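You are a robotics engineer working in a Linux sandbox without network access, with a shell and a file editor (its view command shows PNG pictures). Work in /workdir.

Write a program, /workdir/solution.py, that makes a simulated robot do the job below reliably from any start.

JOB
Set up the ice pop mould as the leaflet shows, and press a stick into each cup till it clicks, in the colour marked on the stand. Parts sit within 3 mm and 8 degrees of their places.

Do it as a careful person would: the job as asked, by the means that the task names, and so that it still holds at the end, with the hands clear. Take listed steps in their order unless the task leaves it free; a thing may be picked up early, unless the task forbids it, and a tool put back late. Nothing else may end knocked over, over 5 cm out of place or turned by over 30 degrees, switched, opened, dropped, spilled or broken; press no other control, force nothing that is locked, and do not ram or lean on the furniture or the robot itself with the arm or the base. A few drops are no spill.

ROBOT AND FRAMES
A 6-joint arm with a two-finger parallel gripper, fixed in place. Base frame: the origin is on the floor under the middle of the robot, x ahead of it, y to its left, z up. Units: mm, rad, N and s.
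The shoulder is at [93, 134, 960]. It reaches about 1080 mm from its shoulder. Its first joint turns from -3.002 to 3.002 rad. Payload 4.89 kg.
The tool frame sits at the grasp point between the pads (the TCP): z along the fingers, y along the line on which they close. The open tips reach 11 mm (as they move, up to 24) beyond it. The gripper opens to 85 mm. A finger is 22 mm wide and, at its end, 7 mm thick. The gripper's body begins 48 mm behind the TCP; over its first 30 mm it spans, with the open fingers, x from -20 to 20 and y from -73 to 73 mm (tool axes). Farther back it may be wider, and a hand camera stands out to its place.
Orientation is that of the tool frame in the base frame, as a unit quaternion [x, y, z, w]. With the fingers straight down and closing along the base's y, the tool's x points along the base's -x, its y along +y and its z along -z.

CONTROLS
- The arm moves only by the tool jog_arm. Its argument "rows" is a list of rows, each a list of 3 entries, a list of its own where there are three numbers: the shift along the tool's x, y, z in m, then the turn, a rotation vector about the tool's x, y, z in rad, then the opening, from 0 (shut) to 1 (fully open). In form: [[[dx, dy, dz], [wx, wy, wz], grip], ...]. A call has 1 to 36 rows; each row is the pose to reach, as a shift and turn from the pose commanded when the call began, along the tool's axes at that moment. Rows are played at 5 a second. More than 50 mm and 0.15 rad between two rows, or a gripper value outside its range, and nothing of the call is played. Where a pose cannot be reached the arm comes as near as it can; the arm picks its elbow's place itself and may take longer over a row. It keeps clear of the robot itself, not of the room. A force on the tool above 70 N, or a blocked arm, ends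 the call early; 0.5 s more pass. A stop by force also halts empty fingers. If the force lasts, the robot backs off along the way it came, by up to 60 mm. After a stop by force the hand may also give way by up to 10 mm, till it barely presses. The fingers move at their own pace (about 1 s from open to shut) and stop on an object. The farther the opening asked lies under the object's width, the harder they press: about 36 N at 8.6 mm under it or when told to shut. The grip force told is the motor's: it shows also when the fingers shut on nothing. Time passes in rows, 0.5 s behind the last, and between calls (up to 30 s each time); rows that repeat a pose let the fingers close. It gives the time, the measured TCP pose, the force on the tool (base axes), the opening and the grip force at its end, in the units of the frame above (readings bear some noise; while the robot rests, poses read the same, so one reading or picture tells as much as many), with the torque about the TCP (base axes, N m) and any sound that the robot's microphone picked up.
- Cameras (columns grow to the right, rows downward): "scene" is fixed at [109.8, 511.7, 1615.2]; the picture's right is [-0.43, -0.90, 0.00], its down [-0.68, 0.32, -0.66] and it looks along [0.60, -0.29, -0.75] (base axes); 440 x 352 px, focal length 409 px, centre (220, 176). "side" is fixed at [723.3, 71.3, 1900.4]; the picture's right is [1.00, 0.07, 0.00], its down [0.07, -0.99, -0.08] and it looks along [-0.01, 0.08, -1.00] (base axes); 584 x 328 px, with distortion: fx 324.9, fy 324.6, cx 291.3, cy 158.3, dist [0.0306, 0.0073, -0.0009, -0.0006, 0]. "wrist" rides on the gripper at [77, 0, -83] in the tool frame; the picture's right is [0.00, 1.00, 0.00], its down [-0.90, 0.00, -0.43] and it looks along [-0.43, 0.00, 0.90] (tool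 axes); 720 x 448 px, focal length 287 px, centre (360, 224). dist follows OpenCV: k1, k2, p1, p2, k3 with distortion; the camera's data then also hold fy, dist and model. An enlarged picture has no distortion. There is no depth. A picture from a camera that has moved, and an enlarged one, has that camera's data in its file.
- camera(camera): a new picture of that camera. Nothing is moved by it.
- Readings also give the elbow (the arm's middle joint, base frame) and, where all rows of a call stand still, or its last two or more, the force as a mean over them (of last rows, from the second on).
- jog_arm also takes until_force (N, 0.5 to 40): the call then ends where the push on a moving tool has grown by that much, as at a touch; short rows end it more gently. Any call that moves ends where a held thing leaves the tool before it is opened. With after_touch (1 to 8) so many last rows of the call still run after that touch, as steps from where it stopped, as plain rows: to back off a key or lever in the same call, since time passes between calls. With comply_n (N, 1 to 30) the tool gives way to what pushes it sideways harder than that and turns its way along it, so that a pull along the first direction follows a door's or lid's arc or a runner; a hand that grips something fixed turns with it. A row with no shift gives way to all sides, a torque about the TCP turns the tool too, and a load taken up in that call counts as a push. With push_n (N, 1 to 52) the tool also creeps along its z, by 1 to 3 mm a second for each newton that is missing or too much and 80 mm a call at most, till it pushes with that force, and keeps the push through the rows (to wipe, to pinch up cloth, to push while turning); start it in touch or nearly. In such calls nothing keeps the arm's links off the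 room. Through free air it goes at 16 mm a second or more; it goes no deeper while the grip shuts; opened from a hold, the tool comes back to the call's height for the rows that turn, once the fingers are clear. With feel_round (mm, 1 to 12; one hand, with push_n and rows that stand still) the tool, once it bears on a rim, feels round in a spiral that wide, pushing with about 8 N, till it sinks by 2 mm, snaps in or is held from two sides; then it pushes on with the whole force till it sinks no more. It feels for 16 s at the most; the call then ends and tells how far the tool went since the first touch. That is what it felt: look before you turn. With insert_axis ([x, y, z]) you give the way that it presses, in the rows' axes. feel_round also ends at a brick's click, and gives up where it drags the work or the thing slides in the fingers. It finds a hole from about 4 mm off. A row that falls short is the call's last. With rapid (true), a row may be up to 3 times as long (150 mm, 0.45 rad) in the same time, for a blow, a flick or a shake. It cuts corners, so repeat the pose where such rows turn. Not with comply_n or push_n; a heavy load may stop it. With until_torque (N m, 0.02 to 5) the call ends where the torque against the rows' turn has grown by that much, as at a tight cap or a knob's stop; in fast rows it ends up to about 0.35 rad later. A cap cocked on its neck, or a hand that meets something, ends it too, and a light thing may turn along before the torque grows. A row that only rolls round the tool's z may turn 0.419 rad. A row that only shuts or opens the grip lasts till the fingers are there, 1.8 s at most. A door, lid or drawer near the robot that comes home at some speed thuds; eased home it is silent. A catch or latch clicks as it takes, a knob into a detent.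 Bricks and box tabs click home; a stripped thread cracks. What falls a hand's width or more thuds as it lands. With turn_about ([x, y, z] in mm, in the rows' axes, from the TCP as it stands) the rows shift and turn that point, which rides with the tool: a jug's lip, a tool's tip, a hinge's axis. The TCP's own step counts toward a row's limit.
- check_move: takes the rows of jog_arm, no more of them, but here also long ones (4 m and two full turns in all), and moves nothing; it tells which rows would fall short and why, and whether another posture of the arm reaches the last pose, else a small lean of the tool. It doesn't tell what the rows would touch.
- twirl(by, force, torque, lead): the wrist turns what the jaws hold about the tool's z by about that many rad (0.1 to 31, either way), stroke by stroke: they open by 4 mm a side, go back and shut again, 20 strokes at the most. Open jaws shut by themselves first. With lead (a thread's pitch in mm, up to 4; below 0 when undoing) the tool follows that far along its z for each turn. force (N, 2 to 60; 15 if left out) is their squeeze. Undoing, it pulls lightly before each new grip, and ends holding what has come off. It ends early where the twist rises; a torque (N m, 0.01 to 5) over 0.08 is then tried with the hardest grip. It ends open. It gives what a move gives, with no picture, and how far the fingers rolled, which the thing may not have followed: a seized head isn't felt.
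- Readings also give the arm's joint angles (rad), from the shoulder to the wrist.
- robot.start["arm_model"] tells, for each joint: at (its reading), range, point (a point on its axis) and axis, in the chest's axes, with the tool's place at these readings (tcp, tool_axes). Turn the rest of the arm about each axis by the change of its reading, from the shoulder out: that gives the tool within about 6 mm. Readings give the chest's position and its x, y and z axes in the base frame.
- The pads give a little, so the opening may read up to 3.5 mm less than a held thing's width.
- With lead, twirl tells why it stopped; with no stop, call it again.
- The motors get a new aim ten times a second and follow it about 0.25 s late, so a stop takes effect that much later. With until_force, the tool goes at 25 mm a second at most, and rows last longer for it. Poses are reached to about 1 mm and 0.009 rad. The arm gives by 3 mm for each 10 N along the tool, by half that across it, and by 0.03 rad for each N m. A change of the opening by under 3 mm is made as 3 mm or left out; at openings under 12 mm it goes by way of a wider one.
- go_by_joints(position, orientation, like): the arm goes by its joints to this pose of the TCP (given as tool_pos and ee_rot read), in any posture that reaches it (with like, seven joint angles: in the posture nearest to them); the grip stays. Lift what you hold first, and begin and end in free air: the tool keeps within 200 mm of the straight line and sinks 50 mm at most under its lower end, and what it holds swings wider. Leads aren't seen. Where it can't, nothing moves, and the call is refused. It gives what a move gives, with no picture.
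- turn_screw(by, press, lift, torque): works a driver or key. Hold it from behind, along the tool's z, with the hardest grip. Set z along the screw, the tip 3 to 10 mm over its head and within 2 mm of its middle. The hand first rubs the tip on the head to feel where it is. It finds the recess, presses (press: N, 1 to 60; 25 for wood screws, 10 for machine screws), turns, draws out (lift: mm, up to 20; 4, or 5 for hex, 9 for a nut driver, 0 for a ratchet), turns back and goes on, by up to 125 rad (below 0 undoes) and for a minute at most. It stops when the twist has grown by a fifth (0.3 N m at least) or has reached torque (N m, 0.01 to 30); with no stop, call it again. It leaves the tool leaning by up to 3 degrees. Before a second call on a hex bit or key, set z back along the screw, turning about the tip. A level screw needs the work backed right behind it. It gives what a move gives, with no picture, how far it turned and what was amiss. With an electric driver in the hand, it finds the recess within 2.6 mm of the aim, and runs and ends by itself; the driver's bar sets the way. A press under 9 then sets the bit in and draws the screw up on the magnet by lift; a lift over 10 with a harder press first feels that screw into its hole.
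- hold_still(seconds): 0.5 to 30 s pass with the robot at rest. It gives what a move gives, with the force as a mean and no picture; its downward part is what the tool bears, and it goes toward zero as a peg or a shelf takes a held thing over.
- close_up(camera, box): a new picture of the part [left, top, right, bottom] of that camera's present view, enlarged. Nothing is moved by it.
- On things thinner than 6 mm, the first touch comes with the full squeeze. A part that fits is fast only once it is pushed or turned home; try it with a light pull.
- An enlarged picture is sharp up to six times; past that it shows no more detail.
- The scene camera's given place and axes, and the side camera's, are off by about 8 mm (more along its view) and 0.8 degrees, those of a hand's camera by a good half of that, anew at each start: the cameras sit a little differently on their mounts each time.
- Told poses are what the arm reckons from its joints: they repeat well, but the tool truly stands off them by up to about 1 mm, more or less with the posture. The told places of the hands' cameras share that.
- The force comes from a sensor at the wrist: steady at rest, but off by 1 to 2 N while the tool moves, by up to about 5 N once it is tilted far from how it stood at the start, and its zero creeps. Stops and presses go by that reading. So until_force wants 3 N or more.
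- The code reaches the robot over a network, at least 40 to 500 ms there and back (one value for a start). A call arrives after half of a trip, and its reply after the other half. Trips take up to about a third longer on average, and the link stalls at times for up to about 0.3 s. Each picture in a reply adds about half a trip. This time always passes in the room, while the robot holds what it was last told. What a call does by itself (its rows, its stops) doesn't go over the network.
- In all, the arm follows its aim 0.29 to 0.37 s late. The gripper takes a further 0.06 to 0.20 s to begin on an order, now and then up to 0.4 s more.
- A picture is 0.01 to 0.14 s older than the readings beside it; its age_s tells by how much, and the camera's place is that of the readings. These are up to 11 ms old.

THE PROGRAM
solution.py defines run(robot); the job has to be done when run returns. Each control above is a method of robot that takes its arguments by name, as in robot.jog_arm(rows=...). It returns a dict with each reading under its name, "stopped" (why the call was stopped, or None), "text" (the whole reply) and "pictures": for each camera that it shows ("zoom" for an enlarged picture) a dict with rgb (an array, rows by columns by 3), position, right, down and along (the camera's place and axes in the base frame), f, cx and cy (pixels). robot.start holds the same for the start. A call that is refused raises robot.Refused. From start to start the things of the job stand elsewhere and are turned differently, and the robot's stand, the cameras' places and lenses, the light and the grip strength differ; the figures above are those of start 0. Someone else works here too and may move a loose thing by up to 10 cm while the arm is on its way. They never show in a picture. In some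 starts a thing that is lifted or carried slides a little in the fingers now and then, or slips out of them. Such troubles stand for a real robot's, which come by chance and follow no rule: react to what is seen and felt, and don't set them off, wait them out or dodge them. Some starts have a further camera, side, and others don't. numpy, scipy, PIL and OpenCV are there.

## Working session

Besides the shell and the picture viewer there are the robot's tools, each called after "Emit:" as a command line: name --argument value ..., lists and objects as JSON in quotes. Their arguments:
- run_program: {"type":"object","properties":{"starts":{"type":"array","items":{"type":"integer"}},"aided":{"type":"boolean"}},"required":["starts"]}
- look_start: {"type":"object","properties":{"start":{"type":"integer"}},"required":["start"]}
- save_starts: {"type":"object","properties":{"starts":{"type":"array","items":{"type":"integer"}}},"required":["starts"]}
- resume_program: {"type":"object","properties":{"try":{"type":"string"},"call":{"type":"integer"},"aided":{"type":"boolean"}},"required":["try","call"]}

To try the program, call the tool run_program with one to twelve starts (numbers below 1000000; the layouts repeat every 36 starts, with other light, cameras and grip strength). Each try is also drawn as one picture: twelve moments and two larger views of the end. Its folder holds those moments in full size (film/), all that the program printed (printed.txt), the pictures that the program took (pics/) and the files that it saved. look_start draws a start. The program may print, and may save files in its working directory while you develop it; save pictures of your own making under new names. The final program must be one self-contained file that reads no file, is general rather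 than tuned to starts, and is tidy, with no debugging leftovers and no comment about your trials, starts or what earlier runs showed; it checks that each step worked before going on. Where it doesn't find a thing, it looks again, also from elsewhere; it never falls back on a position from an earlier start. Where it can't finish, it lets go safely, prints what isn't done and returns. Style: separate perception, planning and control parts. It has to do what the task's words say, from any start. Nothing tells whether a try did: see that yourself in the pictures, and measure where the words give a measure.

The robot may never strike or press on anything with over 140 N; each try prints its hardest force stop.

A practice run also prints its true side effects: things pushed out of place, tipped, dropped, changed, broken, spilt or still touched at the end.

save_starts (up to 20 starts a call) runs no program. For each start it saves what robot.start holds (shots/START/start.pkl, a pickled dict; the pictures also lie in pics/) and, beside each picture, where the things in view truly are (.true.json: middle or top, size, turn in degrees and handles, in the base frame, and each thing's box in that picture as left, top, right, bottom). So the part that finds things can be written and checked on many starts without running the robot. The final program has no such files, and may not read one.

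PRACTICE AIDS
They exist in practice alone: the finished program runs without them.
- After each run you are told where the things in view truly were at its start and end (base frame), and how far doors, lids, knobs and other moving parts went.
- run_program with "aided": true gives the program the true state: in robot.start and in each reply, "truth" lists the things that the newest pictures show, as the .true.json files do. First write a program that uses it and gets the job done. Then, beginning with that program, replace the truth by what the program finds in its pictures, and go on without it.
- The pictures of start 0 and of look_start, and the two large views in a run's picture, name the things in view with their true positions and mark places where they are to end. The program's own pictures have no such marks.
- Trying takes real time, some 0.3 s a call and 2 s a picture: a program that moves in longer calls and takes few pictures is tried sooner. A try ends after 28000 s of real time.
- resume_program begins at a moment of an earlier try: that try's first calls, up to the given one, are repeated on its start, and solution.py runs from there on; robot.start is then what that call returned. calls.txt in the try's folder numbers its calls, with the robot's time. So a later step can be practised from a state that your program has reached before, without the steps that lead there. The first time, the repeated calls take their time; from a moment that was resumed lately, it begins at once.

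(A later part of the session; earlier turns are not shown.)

```bash
cd /workdir && cat src/c_fit.py
```

```text
# ======================================================================================
# Perception: pictures, and the fitting of shapes to them
# ======================================================================================

TABLE_COLOUR = np.array([125.0, 112.0, 88.0])   # colours are scaled so that the table reads this
STICK_TINTS = ("red", "yellow", "green")
CELL = 3                                        # pixels to one cell of a depth picture
PALM_SLOPE = 0.69                               # the hand camera's rays below this meet the palm


def ramp(value, low, high):
    return np.clip((value - low) / (high - low), 0, 1)


def tint_maps(rgb):
    """For each colour of the job, how well each pixel agrees with it, from 0 to 1; and whether it is lit at all."""
    r, g, b = np.moveaxis(cv2.GaussianBlur(rgb, (0, 0), 0.6), -1, 0)
    total = r + g + b + 1
    u, v = (r - g) / total, (b - (r + g) / 2) / total
    lit = ramp(total, 35, 60)
    red = ramp(u + 1.1 * v, -0.02, 0.04) * ramp(u, 0.08, 0.13) * ramp(-v - 0.3 * u, 0, 0.03)
    brown = ramp(-v - 0.9 * u, -0.02, 0.01) * ramp(-v - 1.8 * u, 0.09, 0.06)
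    maps = dict(
        lit=1.0,
        red=red,
        yellow=ramp(-v - 1.8 * u, 0.055, 0.11) * ramp(u, 0, 0.04),
        green=ramp(-u, 0.02, 0.07) * ramp(-v, 0.02, 0.05),
        blue=ramp(v, 0.03, 0.1) * ramp(-u, 0.015, 0.05),
        white=ramp(v, -0.078, -0.058) * ramp(v, 0.07, 0.04) * ramp(abs(u), 0.05, 0.035) * ramp(total, 110, 170),
        wood=brown * ramp(u, 0.08, 0.11),
        table=brown * ramp(u, 0.12, 0.1) * ramp(u, 0.005, 0.02) * ramp(-v, 0.055, 0.07))
    return {name: (lit * value).astype(np.float32) for name, value in maps.items()}


def sample(image, pixels):
    """Bilinear look-up of an array of pixel positions."""
    flat = np.reshape(pixels, (-1, 2)).astype(np.float32) - 0.5
    padded = np.resize(flat, (len(flat) // 1024 + 1, 1024, 2))
    values = cv2.remap(image, padded, None, cv2.INTER_LINEAR, borderMode=cv2.BORDER_REPLICATE)
    return values.reshape((-1,) + image.shape[2:])[:len(flat)].reshape(pixels.shape[:-1] + image.shape[2:])


def told_camera(picture):
    axes = np.column_stack([picture["right"], picture["down"], picture["along"]])
    return pose(picture["position"], Rotation.from_matrix(axes).as_matrix())


class Lens:
    """What the pictures of one camera share: how it sits off its told place, and its colour cast."""

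    def __init__(self):
        self.mount = np.eye(4)
        self.gain = np.ones(3)


class View:
    """One picture. The gripper's opening is given for pictures that show the hand."""

    def __init__(self, picture, frame, lens, opening=None):
        self.rgb, self.lens, self.opening = picture["rgb"], lens, opening
        self.focal, self.centre = picture["f"], np.array([picture["cx"], picture["cy"]], float)
        self.size = np.array(self.rgb.shape[1::-1])
        self.told = invert(frame) @ told_camera(picture)
        self.slack = np.eye(4)
        self._tints = (None, None)

    @property
    def camera(self):
        return self.told @ self.lens.mount @ self.slack

    @property
    def tool(self):
        return self.told @ invert(CAMERA_IN_TOOL)

    def soft(self):
        return cv2.GaussianBlur(np.sqrt(self.rgb.astype(np.float32) + 8), (0, 0), 0.8)

    @property
    def tints(self):
        if self._tints[0] is not self.lens.gain:
            self._tints = self.lens.gain, tint_maps((self.rgb * self.lens.gain).astype(np.float32))
        return self._tints[1]

    def project(self, points):
        local = apply(invert(self.camera), points)
        depth = local[..., 2]
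        return local[..., :2] * (self.focal / np.maximum(depth, 1))[..., None] + self.centre, depth

    def rays(self, pixels):
        """Directions in the camera's axes, scaled to a depth of one."""
        return np.concatenate([(pixels - self.centre) / self.focal, np.ones(pixels.shape[:-1] + (1,))], -1)

    def depths(self, bodies, blank=()):
        """A coarse depth picture of the hand and the bodies. Blank bodies hide all on their rays."""
        columns, rows = self.size // CELL + 1
        result = np.full((rows, columns), 1e4, np.float32)
        rays = self.rays((np.moveaxis(np.mgrid[:rows, :columns][::-1], 0, -1) + 0.5) * CELL)
        for body in list(bodies) + list(blank):
            camera = invert(body.pose) @ self.camera
            for solid in body.shape.solids:
                cells = self.project(apply(body.pose, solid.points))[0] / CELL
                left, top = np.clip(cells.min(0), 0, (columns, rows)).astype(int)
                right, bottom = np.clip(cells.max(0) + 1, 0, (columns, rows)).astype(int)
                part = result[top:bottom, left:right]
                if part.size:
                    points = apply(camera, rays[top:bottom, left:right].reshape(-1, 3))
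                    depth = solid.entry(camera[:3, 3], points).reshape(part.shape)
                    np.minimum(part, np.where(np.isfinite(depth) & (body in blank), 0, depth), out=part)
        if self.opening is not None:
            hand = np.full_like(result, 1e4)
            balls = np.vstack(hand_balls(float(round(self.opening))))
            pixels, depth = self.project(apply(self.tool, balls[:, :3]))
            hand[rays[..., 1] > PALM_SLOPE] = 0
            for i in np.argsort(-depth):
                if depth[i] > 2 * balls[i, 3]:
                    size = 1.15 * balls[i, 3] * self.focal / depth[i] / CELL + 0.5
                    cv2.circle(hand, (pixels[i] / CELL).astype(int), int(size), float(depth[i] - balls[i, 3]), -1)
            result = np.minimum(result, hand)
        return cv2.erode(result, np.ones((3, 3), np.uint8))

    def sight(self, points, depths, border=0):
        """The pixels of points, and whether each is in plain view."""
        pixels, depth = self.project(points)
        inside = np.clip(pixels, border, self.size - 1 - border)
        cells = (inside / CELL).astype(int)
        seen = (inside == pixels).all(-1) & (depth > 20) & (depth < depths[cells[..., 1], cells[..., 0]] + 4)
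        return inside, seen


class Evidence:
    """What several views say about where a colour is. Bodies hide what lies behind them; blank
    ones, which account for the colour where they are seen, also what lies before them."""

    def __init__(self, views, tint, bodies=(), blank=()):
        others = [body for body in bodies if body not in blank]
        self.tint = tint
        self.views = [(view, view.depths(others, blank)) for view in views]

    def at(self, points, masks=itertools.repeat(True)):
        """For each point, the sum of the agreement and the number of views that see it.
        A mask for each view may leave points out. Deep shade does not speak against a stick's colour."""
        agreement, count = np.zeros((2,) + points.shape[:-1], np.float32)
        for (view, depths), mask in zip(self.views, masks):
            pixels, seen = view.sight(points, depths)
            cells, seen = (pixels[..., 1].astype(int), pixels[..., 0].astype(int)), seen & mask
            agreement += seen * view.tints[self.tint][cells]
            count += seen * view.tints["lit"][cells] if self.tint in STICK_TINTS else seen
        return agreement, count

    def score(self, poses, probes):
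        agreement, count = self.at(apply(poses, probes))
        return (agreement - 0.55 * count).mean(1)


def scatter(poses, spread, random):
    """The poses, each shifted and turned at random in its own axes."""
    steps = random.normal(size=(len(poses), 6)) * spread
    moves = np.tile(np.eye(4), (len(poses), 1, 1))
    moves[:, :3, :3], moves[:, :3, 3] = Rotation.from_rotvec(steps[:, 3:]).as_matrix(), steps[:, :3]
    return poses @ moves


def search(score, poses, spread, rounds=12, kept=24, tried=400):
    """The best-scoring pose, found by breeding from the best of the given ones."""
    random = np.random.default_rng(0)
    for scale in np.geomspace(1, 0.1, rounds):
        best = poses[np.argsort(-score(poses))[:kept]]
        poses = np.concatenate([best, scatter(best[np.arange(tried) % len(best)], scale * np.array(spread), random)])
    return poses[np.argmax(score(poses))]


@dataclasses.dataclass
class EdgeMatch:
    """Edge points of a body (in its frame and in the camera's) and the picture's edges beside them."""
    points: np.ndarray
    in_camera: np.ndarray
    slopes: np.ndarray      # how the offset in pixels changes as the point moves, in the camera's axes
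    offsets: np.ndarray     # pixels from the point to the picture's edge
    weights: np.ndarray
    found: np.ndarray       # whether a fitting edge lies right at the point


def match_edges(view, body, depths, reach):
    """Looks across each visible edge of the body, as far as reach, for an edge in the picture."""
    to_camera = invert(view.camera) @ body.pose
    eye, edges = invert(to_camera)[:3, 3], body.shape.edges
    facing = np.einsum("ij,ikj->ik", eye - edges[:, 0], edges[:, 2:]) > 0
    outline = facing[:, 0] != facing[:, 1]
    crease = facing.all(1) & (np.sum(edges[:, 2] * edges[:, 3], 1) < 0.5)
    keep = np.flatnonzero(np.where(body.shape.is_mouth, facing[:, 0], outline | crease))
    keep = keep[view.sight(apply(body.pose, edges[keep, 0]), depths, border=6)[1]]
    keep = keep[body.at(np.eye(4)).entry(eye, edges[keep, 0], grow=-0.3) > 0.995]
    if not len(keep):
        return None
    edges, outline = edges[keep], outline[keep]
    points = apply(to_camera, edges[:, 0])
    pixels, scale = view.project(apply(body.pose, edges[:, 0]))[0], view.focal / points[:, 2]
    outward = np.cross(edges[:, 1], edges[:, 0] - eye)
    outward *= np.sign(np.sum(outward * (edges[:, 2] + edges[:, 3]), 1))[:, None]
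    normals = unit((outward @ to_camera[:3, :3].T)[:, :2])

    span = int(max(2, reach * np.median(scale)))
    steps = np.arange(-span - 3, span + 4.0)
    across = pixels[:, None] + steps[:, None] * normals[:, None]
    tangents = (normals[:, ::-1] * (1, -1))[:, None]
    profile = sum(sample(view.soft, across + along * tangents) for along in (-1.5, 0, 1.5)) / 3
    strength = np.linalg.norm(profile[:, 2:] - profile[:, :-2], axis=2)
    before, middle, after = strength[:, 1:-3], strength[:, 2:-2], strength[:, 3:-1]
    tint = sample(view.tints[body.tint], across)
    inner = np.maximum(tint[:, :-6], tint[:, 1:-5])
    outer = np.minimum(tint[:, 5:-1], tint[:, 6:])
    fitting = np.where(outline[:, None], 0.2 + 0.4 * inner + 0.6 * np.maximum(inner - outer, 0),
                       0.3 + 0.5 * np.maximum(inner, outer))
    steps = steps[3:-3]
    merit = ((middle >= before) & (middle >= after) & (middle > 0.3)) * np.sqrt(middle) * fitting
    best = np.arange(len(keep)), np.argmax(merit * np.exp(-0.5 * (steps / (0.8 * span)) ** 2), 1)
    bend = np.minimum(before[best] - 2 * middle[best] + after[best], -1e-6)
    offsets = steps[best[1]] + np.clip(0.5 * (before[best] - after[best]) / bend, -0.5, 0.5)
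    weights = np.minimum(merit[best], 1) / (1 + (offsets / (0.3 * span)) ** 2) / (1 + (0.15 * scale) ** 2)
    slopes = np.column_stack([normals, -np.sum(normals * points[:, :2], 1) / points[:, 2]]) * scale[:, None]
    found = (merit[best] > 0.35) * np.exp(-0.5 * (offsets / (0.7 + 0.4 * scale)) ** 2)
    return EdgeMatch(edges[:, 0], points, slopes, offsets, weights, found)


MOUNT_DOUBT = np.array([5, 5, 6, 0.008, 0.008, 0.008])
VIEW_DOUBT = np.array([1, 1, 1, 0.003, 0.003, 0.003])
FREE = np.array([8, 8, 8, 0.3, 0.3, 0.3])
NEAR = np.array([2.5, 2.5, 2.5, 0.06, 0.06, 0.15])
FLAT = np.array([8, 8, 0.1, 0.0005, 0.0005, 0.1])
EDGE_NOISE = 1.5


def fit(views, doubts, others=(), reaches=(4, 3, 2, 1.5, 1, 1), slack=0, riders=()):
    """Moves bodies till their edges lie on those in the views.

    doubts maps each body to how far it may be off its present pose (shift and turn, own axes).
    Riders move as one with the first of these bodies. With slack, the camera's mount is found
    as well, and each view may be off by about that much.
    Returns, for each body, the share of its visible edge points that lie on an edge, and their number.
    """
    leaders = list(doubts)
    members = {body: (index, np.eye(4)) for index, body in enumerate(leaders)}
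    members.update({rider: (0, invert(leaders[0].pose) @ rider.pose) for rider in riders})
    unknowns = [(body, "pose", body.pose.copy(), doubts[body]) for body in leaders]
    if slack:
        unknowns += [(views[0].lens, "mount", np.eye(4), MOUNT_DOUBT)]
        unknowns += [(view, "slack", np.eye(4), slack * VIEW_DOUBT) for view in views]
    slots = np.arange(6 * len(unknowns)).reshape(-1, 6)
    depths = {}
    for view in views:
        layers = {None: view.depths(others), **{body: view.depths([body]) for body in members if len(members) > 1}}
        for body in members:
            depths[view, body] = np.min([layer for other, layer in layers.items() if other is not body], axis=0)
    for reach in reaches:
        stiffness = np.concatenate([np.asarray(doubt, float) ** -2 for *_, doubt in unknowns])
        normal = np.diag(stiffness)
        pull = -stiffness * np.concatenate([step_between(prior, getattr(owner, name))
                                            for owner, name, prior, _ in unknowns])
        found = {body: [] for body in members}
        for (v, view), (body, (index, offset)) in itertools.product(enumerate(views), members.items()):
            match = match_edges(view, body, depths[view, body], reach)
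            if match is None:
                continue
            slopes = match.slopes @ view.camera[:3, :3].T @ leaders[index].pose[:3, :3]
            jacobian, used = np.hstack([slopes, np.cross(apply(offset, match.points), slopes)]), slots[index]
            if slack:
                of_camera = -np.hstack([match.slopes, np.cross(match.in_camera, match.slopes)])
                jacobian = np.hstack([jacobian, of_camera, of_camera])
                used = slots[[index, len(leaders), len(leaders) + 1 + v]].ravel()
            weighted = jacobian.T * match.weights / EDGE_NOISE ** 2
            normal[np.ix_(used, used)] += weighted @ jacobian
            pull[used] += weighted @ match.offsets
            found[body].extend(match.found)
        for (owner, name, *_), step in zip(unknowns, np.linalg.solve(normal, pull).reshape(-1, 6)):
            setattr(owner, name, getattr(owner, name) @ nudge(step))
        for rider in riders:
            rider.pose = leaders[0].pose @ members[rider][1]
    return {body: (float(np.mean(values)) if values else 0.0, len(values)) for body, values in found.items()}
```

```bash
cd /workdir && cat src/d_find.py src/e_scene.py
```

```text
# ======================================================================================
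# Perception: finding the things
# ======================================================================================

SHAPES = dict(rail=RAIL, cup=CUP, stick=STICK)
RAIL_STARTS = [shift(x, y, REST_TOP + RAIL_HALF[2]) for x, y in RAIL_RESTS]
STAND_START = shift(z=BOARD_TOP)
LEAST_EDGES = dict(rail=0.5, cup=0.55, stick=0.45)      # share of an outline that has to be seen
VOXEL = 6.0
AREA = (-640, 640), (-230, 560)     # the part of the table that is searched, in x and y


def grid(*ranges, step):
    return np.stack(np.meshgrid(*[np.arange(low, high, step) for low, high in ranges], indexing="ij"), -1)


def board_scorer(views):
    """Scores poses of the board by its rack, and by the rails and the stand on it."""
    blue, wood, white = (Evidence(views, tint) for tint in ("blue", "wood", "white"))
    rails = np.vstack([apply(start, RAIL.probes) for start in RAIL_STARTS])
    beside = np.vstack([apply(start, RAIL.probes[:18:2] * (1.15, 1.7, 1)) for start in RAIL_STARTS])
    stand = apply(STAND_START, STAND.probes[::2])
    return lambda poses: (blue.score(poses, rails) - 0.5 * blue.score(poses, beside)
                          + 0.5 * wood.score(poses, BOARD.probes) + 0.2 * white.score(poses, stand))


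def locate_board(view):
    """The board's rough pose from one wide picture, or None. Each blue patch is tried as a rail."""
    _, _, sizes, centres = cv2.connectedComponentsWithStats((view.tints["blue"] > 0.5).astype(np.uint8))
    patches = [i for i in 1 + np.argsort(-sizes[1:, cv2.CC_STAT_AREA])[:10] if sizes[i, cv2.CC_STAT_AREA] > 25]
    turns = np.array([turn(yaw * Z) for yaw in rad(np.arange(0, 360, 5))])
    turns = np.concatenate([turns @ invert(start) @ shift(x) for start in RAIL_STARTS for x in (-50, 0, 50)])
    eye, rays = view.camera[:3, 3], view.rays(centres[patches]) @ view.camera[:3, :3].T
    seeds = [pose(eye + ray * (height - eye[2]) / ray[2]) @ turns
             for ray in rays[rays[:, 2] < -0.2] for height in np.arange(550, min(1000, eye[2] - 150), 30)]
    if not seeds:
        return None
    score = board_scorer([view])
    best = search(score, np.concatenate(seeds), (20, 20, 25, 0, 0, 0.06), rounds=8, kept=60, tried=900)
    seeds = [pose(share * (eye - best[:3, 3]) + x * best[:3, 0]) @ best
             for share in np.linspace(-0.1, 0.2, 31) for x in range(-60, 61, 15)]
    best = search(score, np.array(seeds), (10, 10, 10, 0, 0, 0.03))
    return best if score(best[None])[0] > 0.4 else None


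def table_colour(views):
    """The colour of the bare table round the board."""
    places = grid((-400, 400), (-150, 250), (0, 1), step=12.0).reshape(-1, 3)
    places = places[(places[:, 1] < BOARD_Y[0] - 25) | (places[:, 1] > BOARD_Y[1] + 35)]
    sights = [(view, *view.sight(places, view.depths(()))) for view in views]
    return np.median(np.vstack([sample(view.rgb, pixels[seen]) for view, pixels, seen in sights]), axis=0)


def calibrate(views):
    """Fits the board, the stand, the rails and the camera's mount. Returns the bodies that fit."""
    board_pose = search(board_scorer(views), np.eye(4)[None], (15, 15, 10, 0, 0, 0.04))
    board = Body("board", BOARD, board_pose, "wood")
    bodies = [board, Body("stand", STAND, board_pose @ STAND_START, "white")]
    bodies += [Body("rail", RAIL, board_pose @ start, "blue") for start in RAIL_STARTS]
    for view in views:
        seen_at = search(board_scorer([view]), board_pose[None], (6, 6, 0, 0, 0, 0), rounds=5, tried=150)
        view.slack = invert(view.told) @ board_pose @ invert(seen_at) @ view.told
    for slack, reaches in ((8, (10, 9, 7, 5, 4, 3)), (1, (8, 6, 4, 3)), (0.3, (4, 4, 3, 3)), (0.3, (3, 2, 2, 1.5))):
        doubt = (0.05, 0.05, 0.05, 1e-4, 1e-4, 1e-4) if slack > 1 else (8, 8, 8, 1e-4, 1e-4, 0.05)
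        quality = fit(views, dict.fromkeys(bodies, doubt), reaches=reaches, slack=slack)
    return [body for body in bodies if quality[body][0] > 0.4]


def label_of(stand):
    return Body("label", LABEL, stand.pose)


def read_label(views, stand, bodies):
    """The colour marked on the stand for each column of cups, or None where the bodies hide it."""
    patch = grid((-15, 16), (-64, -63), (LABEL_HEIGHT - 3, LABEL_HEIGHT + 4), step=3.0).reshape(-1, 3)
    places = apply(stand.pose, patch + np.outer(CUP_XS, X)[:, None])
    facing = [view for view in views if unit(apply(invert(stand.pose), view.camera[:3, 3]) + 64 * Y)[1] < -0.3]
    shares = []
    for tint in STICK_TINTS:
        agreement, count = Evidence(facing, tint, bodies).at(places)
        shares.append(agreement.sum(1) / np.maximum(count.sum(1), 8))
    return [STICK_TINTS[np.argmax(column)] if column.max() > 0.5 else None for column in np.array(shares).T]


def table_front(views):
    """The line of the table's front edge, from where the table's colour is seen."""
    places = grid(*AREA, (0, 1), step=10.0)[:, :, 0]
    agreement, count = Evidence(views, "table").at(places)
    bare = ndimage.binary_opening((agreement > 1.5) & (agreement > 0.9 * count), np.ones((2, 2)))
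    sides = ConvexHull(cv2.boxPoints(cv2.minAreaRect(places[bare, :2].astype(np.float32)))).equations
    return sides[np.argmin(sides[:, 1])]


def edge_distance(points, front):
    return -(points[..., :2] @ front[:2] + front[2])


def over_table(points, front):
    return edge_distance(points, front) > 8


def seed_poses(kind, place, random, count=2000):
    """Poses in which a thing of this kind might have the given place near its middle, or a stick on its stem."""
    turns = Rotation.random(count, random_state=random).as_matrix()
    level = np.arange(count) < (count if kind == "rail" else count // 6)
    turns[level] = Rotation.from_rotvec(np.outer(random.uniform(0, 2 * np.pi, level.sum()), Z)).as_matrix()
    centre, spread = dict(rail=((0, 0, 0), (50, 8, 3)), cup=((0, 0, 50), (4, 4, 16)),
                          stick=((0, 0, 10), (3, 3, 9)))[kind]
    on_thing = random.normal(centre, spread, (count, 3))
    if kind == "stick":
        on_thing[-count // 4:, 2] -= 45
    poses = np.tile(np.eye(4), (count, 1, 1))
    poses[:, :3, :3] = turns
    poses[:, :3, 3] = place - np.einsum("nij,nj->ni", turns, on_thing)
    return poses


def best_pose(evidence, kind, seeds):
    """The pose, near the seeds, at which the views best show the thing; it may not cut the table."""
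    probes = SHAPES[kind].probes
    tilt = 0 if kind == "rail" else 0.2

    def score(poses):
        sunk = np.maximum(-apply(poses, probes)[..., 2].min(1), 0)
        return evidence.score(poses, probes) - 0.03 * sunk

    return search(score, seeds, (4, 4, 5, tilt, tilt, 0.4 if kind == "stick" else 0.1))


def refine(views, body, others, doubt=FREE):
    """Fits one body's edges, and returns the fit's quality. A stick that may be turned is tried from several
    turns about its axis and, as it looks much the same from above, on its head as well."""
    turning = body.kind == "stick" and doubt[5] > 0.1
    doubt = (*doubt[:5], 1e-4) if body.kind == "cup" else doubt

    def best_fit(starts):
        trials = [body.at(start @ turn(roll * Z)) for start in starts for roll in rad([0, 45, 90, 135] if turning else [0])]
        return max(((fit(views, {trial: doubt}, others)[trial], trial.pose) for trial in trials), key=lambda pair: pair[0])

    starts = [body.pose]
    if turning and rad(6) < tilt_of(body.pose) < rad(45):
        starts.append(pose(apply(body.pose, 15 * Z) - 15 * Z, axes_from(Z, body.pose[:3, 0])))
    quality, body.pose = best_fit(starts)
    if turning and quality[0] < 0.8 and not is_lying(body):
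        other_quality, other_pose = best_fit([body.pose @ shift(z=DISC_TOP) @ turn(np.pi * X)])
        if other_quality[0] > max(quality[0] + 0.1, 0.75):
            quality, body.pose = other_quality, other_pose
    return quality


def shown_share(evidence, body):
    """How much of what can be seen of the body has its colour, and how much can be seen."""
    agreement, count = evidence.at(apply(body.pose, body.shape.probes))
    return (agreement.sum() + 0.6) / (count.sum() + 1), count.mean()


def spill(evidence, body):
    """How much of the ground just round the body's outline has its colour, too."""
    edges = body.shape.edges[~body.shape.is_mouth]
    halo = apply(body.pose, edges[:, 0] + 4 * unit(edges[:, 2] + edges[:, 3]))
    beside = [np.isinf(body.entry(view.camera[:3, 3], halo, grow=2)) for view, _ in evidence.views]
    agreement, count = evidence.at(halo, beside)
    return agreement.sum() / (count.sum() + 5)


def confirm(views, body, others, doubt=FREE, or_at=()):
    """Fits a body to the views where it is thought to be or, if it is well in sight and fits badly there,
    at other likely poses. Tells whether they show it. If not, it stays as it was."""
    evidence, best, to_beat = Evidence(views, body.tint, others), None, -np.inf
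    for number, guess in enumerate(itertools.chain([body.pose], or_at)):
        trial = body.at(guess)
        edges, count = refine(views, trial, others, doubt)
        share, sightings = shown_share(evidence, trial)
        if edges > LEAST_EDGES[body.kind] and count >= 12 and share > 1.1 - edges:
            unlikely = 0.09 * (number > 0) + (distance(trial.pose, body.pose) / 40) ** 2
            merit = edges - spill(evidence, trial) + 0.15 * np.log(count) - unlikely
            if merit > to_beat:
                best, to_beat = trial, merit
            if edges > 0.88 - 0.08 * (number == 0) or sightings < 0.3:
                break
    if best:
        body.pose = best.pose
    return best is not None


def nearby(views, body, others, normal=Z):
    """Poses to which a body may have slid or turned, in the plane with this normal."""
    plane = pose(body.middle, axes_from(normal, X))
    local = invert(plane) @ body.pose
    slides = scatter(np.tile(plane, (600, 1, 1)), (8, 8, 1, 0.03, 0.03, 0.3), np.random.default_rng(0))
    found = best_pose(Evidence(views, body.tint, others), body.kind, slides @ local)
    yield pose(found[:3, 3], axes_from(found[:3, 2], body.pose[:3, 0]))
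    yield from (plane @ pose(offset) @ local for offset in circle(7, count=6))


def fit_group(views, bodies, others, doubt, **options):
    """Fits bodies that move as one with the first; returns the share of their edges that is seen."""
    quality = fit(views, {bodies[0]: doubt}, others, riders=bodies[1:], **options).values()
    return sum(share * count for share, count in quality) / max(sum(count for _, count in quality), 30)


def relocate(views, bodies, others, doubt):
    """As fit_group; but if the bodies fit badly, the level ground round them is searched for their colours."""
    share = fit_group(views, bodies, others, doubt)
    if share > 0.72:
        return share
    lead = bodies[0].pose
    offsets = [invert(lead) @ body.pose for body in bodies]
    clues = [(Evidence(views, body.tint), apply(at, body.shape.probes)) for body, at in zip(bodies, offsets)]
    seeds = [lead @ shift(x, y) @ turn(yaw * Z) for yaw in (-0.4, -0.2, 0, 0.2, 0.4)
             for x, y in grid((-108, 109), (-108, 109), step=12.0).reshape(-1, 2)]
    found = search(lambda poses: sum(evidence.score(poses, probes) for evidence, probes in clues),
                   np.array(seeds), (6, 6, 0, 0, 0, 0.06), rounds=8)
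    trials = [body.at(found @ at) for body, at in zip(bodies, offsets)]
    if fit_group(views, trials, others, FLAT, reaches=(10, 9, 8, 6, 4, 3, 2, 1.5, 1)) < share + 0.08:
        return share
    for body, trial in zip(bodies, trials):
        body.pose = trial.pose
    return fit_group(views, bodies, others, doubt)


def is_missing(views, body, others):
    """Whether the views look well at the body's place and do not show its colour there."""
    share, sightings = shown_share(Evidence(views, body.tint, others), body)
    return sightings > 0.5 and share < 0.35


def find_parts(views, kind, tint, wanted, known, front):
    """Finds up to so many further things of one kind and colour, the plainest first."""
    places = grid(AREA[0], (AREA[1][0], 380), (2, 150), step=VOXEL)
    open_places = over_table(places, front)
    random, found = np.random.default_rng(1), []
    for _ in range(wanted + 14):
        if len(found) >= wanted:
            break
        alike = [body for body in known + found if body.tint == tint or body.kind == "label" and kind == "stick"]
        evidence = Evidence(views, tint, known + found, alike)
        agreement, count = evidence.at(places[open_places])
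        filled = np.zeros(open_places.shape, np.float32)
        filled[open_places] = ramp(agreement / np.maximum(count, 2), 0.55, 0.95) * ramp(count, -1, 4)
        open_places &= filled > 0
        blobs = ndimage.gaussian_filter(filled, 1.0)
        if kind == "cup":
            blobs = ndimage.gaussian_filter(filled, 1.5) - 1.3 * ndimage.gaussian_filter(filled, 5.0)
        if blobs.max() < 0.15:
            break
        peak = places[np.unravel_index(np.argmax(blobs), blobs.shape)]
        body = Body(kind, SHAPES[kind], best_pose(evidence, kind, seed_poses(kind, peak, random)), tint)
        edges, _ = refine(views, body, known + found)
        share, sightings = shown_share(evidence, body)
        if edges > LEAST_EDGES[kind] and share > min(0.75, 1.22 - edges) and sightings > 0.7:
            found.append(body)
        else:
            open_places &= np.linalg.norm(places - peak, axis=-1) > 35
    return found


class Heap:
    """Things of unknown shape, kept as the distance to them from each point of a grid."""
    STEP = 10.0

    def __init__(self, places, filled):
        self.origin, self.points = places[0, 0, 0], places[filled]
        self.distances = ndimage.distance_transform_edt(~filled) * self.STEP - self.STEP / 2
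        self.low, self.high = self.points.min(0) - self.STEP / 2, self.points.max(0) + self.STEP / 2
        self.points = np.array([self.low, self.high])

    def gap(self, points):
        cells = ((points - self.origin) / self.STEP).T
        return ndimage.map_coordinates(self.distances, cells, order=1, mode="nearest")


def find_clutter(views, known, front):
    """Whatever else stands on the table, up to the height at which some view sees past it."""
    places = grid(*AREA, (5, 340), step=Heap.STEP)
    evidence = Evidence(views, "table", known, blank=known)
    agreement, count = evidence.at(places)
    covered = over_table(places[:, :, 0], front) & (count[:, :, 0] > 0) & (agreement[:, :, 0] < 0.3)
    patches, count = ndimage.label(ndimage.binary_opening(covered, np.ones((3, 3))))
    levels = places.shape[2]
    heights = np.logical_and.accumulate(agreement < 0.5, axis=2).sum(2) * (patches > 0)
    for patch in (patches == number + 1 for number in range(count)):
        measured = heights[patch][heights[patch] < levels]
        low = len(measured) > 0.6 * patch.sum()
        heights[patch] = np.minimum(heights[patch], np.percentile(measured, 80)) if low else levels
    filled = np.arange(levels) < heights[..., None]
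    return [Body("clutter", Shape(plain=[Heap(places, filled)]), np.eye(4))] if filled.any() else []


# ======================================================================================
# Perception: the scene as a whole
# ======================================================================================

PARTS = [("rail", "blue", 2)] + [("stick", tint, 2) for tint in STICK_TINTS] + [("cup", "white", 6)]
NEAR_LEVEL = np.array([4, 4, 1.5, 0.002, 0.002, 0.04])


def levelled(T, height):
    return pose((*T[:2, 3], height), turn(yaw_of(T) * Z)[:3, :3])


class Scene:
    """What is known to be on the table, and how far the mould is built."""

    def __init__(self, seats, board, stand, rails, front):
        self.seats, self.board, self.stand, self.front = seats, board, stand, front
        self.loose, self.clutter = list(rails), []
        self.marks = [None] * len(CUP_XS)
        self.mould_seen = True          # in the latest overviews

    @property
    def seated(self):
        return [seat.part for seat in self.seats if seat.part]

    def things(self, *without):
        bodies = [self.board, self.stand, label_of(self.stand)] + self.seated + self.loose
        return [body for body in bodies if body not in without]

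    def obstacles(self, *without):
        return self.things(*without) + self.clutter

    def as_built(self, *without):
        """The obstacles as they will be when every seat is filled."""
        parts = [Body(seat.kind, SHAPES[seat.kind], self.stand.pose @ seat.place) for seat in self.seats]
        return self.obstacles(*self.seated, *without) + parts

    def put_in(self, part, seat):
        self.loose.remove(part)
        seat.part, part.pose = part, self.stand.pose @ seat.place

    def on_table(self):
        """The loose parts that rest on the table itself."""
        return [part for part in self.loose if apply(part.pose, part.shape.corners)[:, 2].min() < BOARD_TOP / 2]

    def shift_board(self, way):
        """Moves the board, and all that stands on it, by a vector."""
        left_behind = self.on_table()
        for body in [self.board] + [part for part in self.loose if part not in left_behind]:
            body.pose = pose(way) @ body.pose
        self._put_stand(pose(way) @ self.stand.pose)

    def refit_mould(self, views, method=fit_group):
        """Fits the stand together with all that is seated in it; tells whether it was seen there."""
        before, members = self.stand.pose, [self.stand] + self.seated
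        self._put_stand(levelled(before, BOARD_TOP))
        seen = method(views, members, self.things(*members), NEAR_LEVEL) > 0.45
        if not seen:
            self._put_stand(before)
        return seen

    def follow_mould(self, view, trust=0.5):
        """Checks the mould in one view. Of a shift that is small, only the trusted share is believed."""
        before = self.stand.pose
        seen = self.refit_mould([view])
        step = step_between(before, self.stand.pose)
        if np.linalg.norm(step[:2]) < 2.6 and abs(step[5]) < rad(0.7):
            self._put_stand(before @ nudge(step * trust))
        return seen

    def _put_stand(self, new_pose):
        self.stand.pose = new_pose
        for seat in self.seats:
            if seat.part:
                seat.part.pose = new_pose @ seat.place

    def _taken(self, seat):
        return seat.part or any(seat.harbours(part, self.stand) for part in self.loose)

    def _check(self, views, seat):
        """Counts a seat as empty again if its part is gone or does not sit right."""
        others, trial = self.things(seat.part), seat.part.at(seat.part.pose)
        if confirm(views, trial, others):
            if not seat.fits(trial, self.stand):
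                self.loose.append(trial)
                seat.part = None
        elif is_missing(views, trial, others):
            seat.part = None

    def _is_there(self, views, part):
        others = self.things(part)
        return confirm(views, part, others) or confirm(views, part, others, FREE, nearby(views, part, others))

    def update(self, views):
        """Brings all that is known up to date from a set of overviews. Seats are judged only if the mould is seen."""
        self.board.pose = levelled(self.board.pose, 0)
        relocate(views, [self.board], [], FLAT)
        self.mould_seen = self.refit_mould(views, relocate)
        for seat in reversed(self.seats * self.mould_seen):
            if seat.part and not any(seat in other.supports and self._taken(other) for other in self.seats):
                self._check(views, seat)
        self.loose = [part for part in self.loose if self._is_there(views, part)]
        for kind, tint, number in PARTS:
            wanted = number - sum(part.tint == tint for part in self.seated + self.loose)
            self.loose += find_parts(views, kind, tint, wanted, self.things(), self.front)
        seen = read_label(views, self.stand, self.seated + self.loose)
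        self.marks = [old or new for old, new in zip(self.marks, seen)]
        self.clutter = find_clutter(views, self.things(), self.front)
```

```bash
cd /workdir && cat src/h_arm.py src/i_survey.py src/k_job.py
```

```text
# ======================================================================================
# Control: the arm
# ======================================================================================

class Setback(Exception):
    """A step did not work out; the job looks again and plans anew."""


class SecondThought(Setback):
    """A close look has shown a part otherwise than was planned for; a new plan is enough."""


MAX_ROWS = 36


class Arm:
    """Moves the arm, works the gripper and takes pictures. Poses are in the board's frame."""

    def __init__(self, robot, space):
        self.robot, self.space, self.lens = robot, space, Lens()
        self.reply = robot.start
        self.asked_opening = FULL_OPENING
        self.aim = self._reading()      # the commanded pose, in the base frame
        self.error = np.eye(4)          # how the tool stood off its aim at the latest picture
        self.latched = False            # whether a push fit was last heard going home, or coming out

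    def _listen(self, reply):
        for sound in str(reply.get("heard")).lower().split(","):
            self.latched = "click" in sound or "snap" in sound or (self.latched and "pop" not in sound)
        return reply

    def _reading(self):
        return pose(self.reply["tool_pos"], Rotation.from_quat(self.reply["ee_rot"]).as_matrix())

    @property
    def pose(self):
        """Where the tool is meant to be."""
        return invert(self.space.frame) @ self.aim @ self.error

    @property
    def place(self):
        """Where the tool is read to be; under a load it stands off its aim."""
        return apply(invert(self.space.frame), self.reply["tool_pos"])

    @property
    def opening(self):
        return self.reply["opening"]

    @property
    def holding(self):
        return self.opening > self.asked_opening + 1.2

    @property
    def push(self):
        """How hard the tool presses down."""
        return self.reply["ft_force"][2]

    def _row(self, step):
        return [(step[:3] / 1000).tolist(), step[3:].tolist(), float(np.clip(self.asked_opening / FULL_OPENING, 0, 1))]

    def play(self, tools, rest=0, **options):
        """Sends one row for each pose, then rests; tells whether all rows were played."""
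        aims = [self.space.frame @ tool @ invert(self.error) for tool in list(tools) + [tools[-1]] * rest]
        for first in range(0, len(aims), MAX_ROWS):
            batch = aims[first:first + MAX_ROWS]
            rows = [self._row(step_between(self.aim, aim)) for aim in batch]
            self.reply = self._listen(self.robot.jog_arm(rows=rows, **options))
            if self.reply["stopped"] and "until_force" in options:
                way, gone = step_between(self.aim, batch[-1]), step_between(self.aim, self._reading())
                self.aim = self.aim @ nudge(way * (gone[:3] @ way[:3]) / max(way[:3] @ way[:3], 1.0))
                return False
            if self.reply["stopped"] or distance(self._reading(), batch[-1]) > 15:
                self.aim, self.error = self._reading(), np.eye(4)
                return False
            self.aim = batch[-1]
        return True

    def follow(self, path, step=TRAVEL_STEP):
        self.error = np.eye(4)
        return self.play(paced([self.pose] + list(path[1:]), step), rest=2)

    def move(self, tool, step=15.0, rest=0, **options):
        """A straight move."""
        return self.play(paced([self.pose, tool], step), rest, **options)

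    def feel_down(self):
        """Presses down lightly and feels round in a small spiral till the held part sinks into its place."""
        self.reply = self.robot.jog_arm(rows=[self._row(np.zeros(6))] * 5, push_n=8, feel_round=4,
                                        insert_axis=(-self.aim[2, :3]).tolist())
        self.aim, self.error = self._reading(), np.eye(4)

    def ease(self):
        """Stops pressing down, without leaving the place."""
        held_back = self._reading()[2, 3] - self.aim[2, 3]
        if held_back > 1:
            self.move(shift(z=held_back) @ self.pose, rest=1)

    def set_opening(self, opening):
        self.asked_opening = opening
        self.play([self.pose], rest=2)

    def look(self):
        picture = self._listen(self.robot.camera(camera="wrist"))["pictures"]["wrist"]
        view = View(picture, self.space.frame, self.lens, self.opening)
        self.error = invert(self.aim) @ self.space.frame @ view.tool
        return view
# ======================================================================================
# Control: looking round
# ======================================================================================

# Each overview: where the camera stands, what it looks at, and which way is up in the picture.
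OVERVIEWS = [((0, -250, 330), (0, 0, 30), 90), ((290, -160, 400), (280, 10, 0), 90),
             ((250, 60, 400), (300, 40, 0), 0), ((60, 190, 400), (140, 50, 0), -40),
             ((-250, 170, 400), (-230, 30, 0), 200), ((-40, 0, 420), (-40, 40, 0), 140)]
FURTHER_OVERVIEWS = 4       # chosen to show the places that these leave out
WATCHED = grid((-520, 521), (-160, 241), (40, 41), step=40.0).reshape(-1, 3)
FIRST_LOOKS = [((-40, -120, 540), (0, 30, 0), 90), ((-200, -160, 560), (-60, 30, 0), 90)]
# Until the table has been seen, the arm keeps out of these boxes: the work, and all behind it.
UNSEEN = [Body("unseen", Shape(plain=[box((-500, 500), (-180, 300), (0, 150)),
                                      box((-500, 500), (300, 700), (0, 330))]), np.eye(4))]


class Surveyor:
    """Finds the board, sets the frame on it, and takes overviews of the table."""

    def __init__(self, arm):
        self.arm, self.space = arm, arm.space
        self.rounds = 0

    def _view_from(self, tools, obstacles):
        """A list with the view from the first of these tool poses that the arm gets to, or an empty one."""
        for tool in tools[:20]:
            path = self.space.route(self.arm.pose, tool, self.arm.opening, obstacles)
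            if path is not None:
                return [self.arm.look()] if self.arm.follow(path) else []
        return []

    def _views_from(self, viewpoints, obstacles, offset):
        return [view for eye, target, roll in viewpoints for view in
                self._view_from(overview_poses(self.space, np.add(eye, offset), target, rad(roll)), obstacles)]

    def _overviews(self, obstacles, offset):
        views = self._views_from(OVERVIEWS, obstacles, offset)
        for _ in range(FURTHER_OVERVIEWS if views else 0):
            views += self._view_from(further_overviews(self.space, WATCHED, [view.tool for view in views]), obstacles)
        return views

    def _reframe(self, board_pose, views, bodies=()):
        self.space.frame = self.space.frame @ board_pose
        for view in views:
            view.told = invert(board_pose) @ view.told
        for body in bodies:
            body.pose = invert(board_pose) @ body.pose

    def _glances(self):
        """The pictures given at the start; then new ones, with the hand raised and swung to both sides."""
        yield [View(picture, np.eye(4), Lens()) for picture in self.arm.robot.start["pictures"].values()]
        raised = self.space.joints(shift(z=150) @ self.arm.pose)[0]
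        for swing in (0.0, 0.5, -0.5, 1.0, -1.0):
            path = self.space.route(self.arm.pose, self.space.tools(raised + swing * np.eye(6)[0])[0], FULL_OPENING, [])
            if path is not None and self.arm.follow(path):
                yield [self.arm.look()]

    def _find_board(self):
        """Sets the frame roughly on the board."""
        for views in self._glances():
            found = [board for board in map(locate_board, views) if board is not None]
            if found:
                break
        else:
            raise Setback("the board is not to be seen")
        self._reframe(found[np.argmax(board_scorer(views)(np.array(found)))], views)
        higher = max(self.arm.pose[2, 3] + 130 - FIRST_LOOKS[0][0][2], 0)
        looks = self._views_from(FIRST_LOOKS, [], (0, 0, higher))
        seeds = [shift(*place) for place in grid((-150, 151), (-150, 151), (-120, 151), step=20.0).reshape(-1, 3)]
        board = search(board_scorer(looks), np.array(seeds), (12, 12, 12, 0, 0, 0.05))
        self._reframe(board, [])

    def first_survey(self, seats):
        self._find_board()
        views = self._overviews(UNSEEN, (0, 0, 0))
        if len(views) < 3:
            raise Setback("the table cannot be looked over")
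        self.arm.lens.gain = TABLE_COLOUR / table_colour(views)
        bodies = calibrate(views)
        if not bodies or bodies[0].kind != "board":
            raise Setback("the board does not look as it should")
        self._reframe(levelled(bodies[0].pose, bodies[0].pose[2, 3]), views, bodies)
        stands = [body for body in bodies if body.kind == "stand"] + [Body("stand", STAND, STAND_START, "white")]
        scene = Scene(seats, bodies[0], stands[0], [body for body in bodies if body.kind == "rail"], table_front(views))
        scene.update(views)
        return scene

    def survey(self, scene):
        """Looks the table over anew, from slightly other places each time."""
        self.rounds += 1
        scene.update(self._overviews(scene.obstacles() + UNSEEN, 35 * heading(2.4 * self.rounds)))


# ======================================================================================
# Control: the job
# ======================================================================================

MOST_SURVEYS = 3        # in a row, for a part that is not found or cannot be reached
MOST_SLIDES = 3         # of the board, out of the way; as many more may bring it back
BOARD_PLAY = 8.0        # this near to where it first lay, the board is in its place


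class Job:
    """Works through the leaflet's steps. After any setback it looks again and plans anew."""

    def __init__(self, robot):
        self.robot, self.space = robot, Space(robot.start)
        self.arm = Arm(robot, self.space)
        self.surveyor = Surveyor(self.arm)
        self.steps = leaflet_steps()
        self.seats = [seat for step in self.steps for seat in step]
        self.scene = self.hand = self.planner = None
        self.surveys = 0                # since the latest move
        self.slides = 0

    def begin(self):
        self.scene = self.surveyor.first_survey(self.seats)
        self.hand = Hand(self.arm, self.scene)
        self.planner = Planner(self.space, self.scene, self.steps)
        self.surveys = 1

    def survey(self):
        self.surveyor.survey(self.scene)
        self.surveys += 1

    def advance(self, seat, move):
        """Makes one move toward filling the seat."""
        seat.attempts += 1
        move.part.parkings += isinstance(move.goal, ToParking)
        self.surveys = 0
        try:
            self.hand.make(move, wary=seat.setbacks < 2)
        except SecondThought:
            pass
        except (Setback, self.robot.Refused) as setback:
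            print(f"{seat.name}: {setback}")
            seat.setbacks += 1
            self.planner.failed.append(move.grasp.tool)
            self.hand.put_away()
            self.survey()

    def slide(self, slide):
        """Slides the board, and looks where everything is then."""
        self.slides += 1
        self.surveys = 0
        try:
            self.hand.slide_board(slide)
        except (Setback, self.robot.Refused) as setback:
            print(f"board: {setback}")
            self.hand.put_away()
        self.survey()

    def serve(self, seats):
        """Does the next thing for the open seats: a move, else a new look, else a slide of the board."""
        if choice := self.planner.next_move(self.arm.pose):
            self.advance(*choice)
        elif self.surveys and self.slides < MOST_SLIDES and (slide := self.planner.freeing_slide(self.arm.pose)):
            self.slide(slide)
        elif self.surveys < MOST_SURVEYS:
            self.survey()
        else:
            for seat in seats:
                print(f"{seat.name}: no way is found to bring a part there")
                seat.attempts = MOST_ATTEMPTS

    @property
    def board_astray(self):
        return self.slides > 0 and distance(self.scene.board.pose, np.eye(4)) > BOARD_PLAY

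    def work(self):
        """Fills the seats, and brings the board back if it was slid. The work is looked over
        before the first stick goes in, and at the end."""
        sticks_begun = False
        while True:
            seats = self.planner.open_seats()
            if not self.surveys and (not seats or seats[0].kind == "stick" and not sticks_begun):
                self.survey()
            elif seats:
                sticks_begun |= seats[0].kind == "stick"
                self.serve(seats)
            elif (self.board_astray and self.slides < 2 * MOST_SLIDES
                  and (slide := self.planner.slide(-self.scene.board.pose[:3, 3], self.arm.pose))):
                self.slide(slide)
            else:
                return

    def run(self):
        try:
            if not self.scene:
                self.begin()
            self.work()
        except Exception as error:      # whatever has gone wrong, the hand has to end empty and clear
            print(f"The job is given up: {error}")
            if self.hand:
                    self.hand.put_away()
        left = [seat.name for seat in self.seats if not seat.part]
        left += ["sliding the board back"] * self.board_astray
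        left += ["the last check of the mould"] * bool(self.scene and not self.scene.mould_seen)
        print(f"Not done: {', '.join(left)}." if left else "The mould is set up.")


def run(robot):
    Job(robot).run()
```

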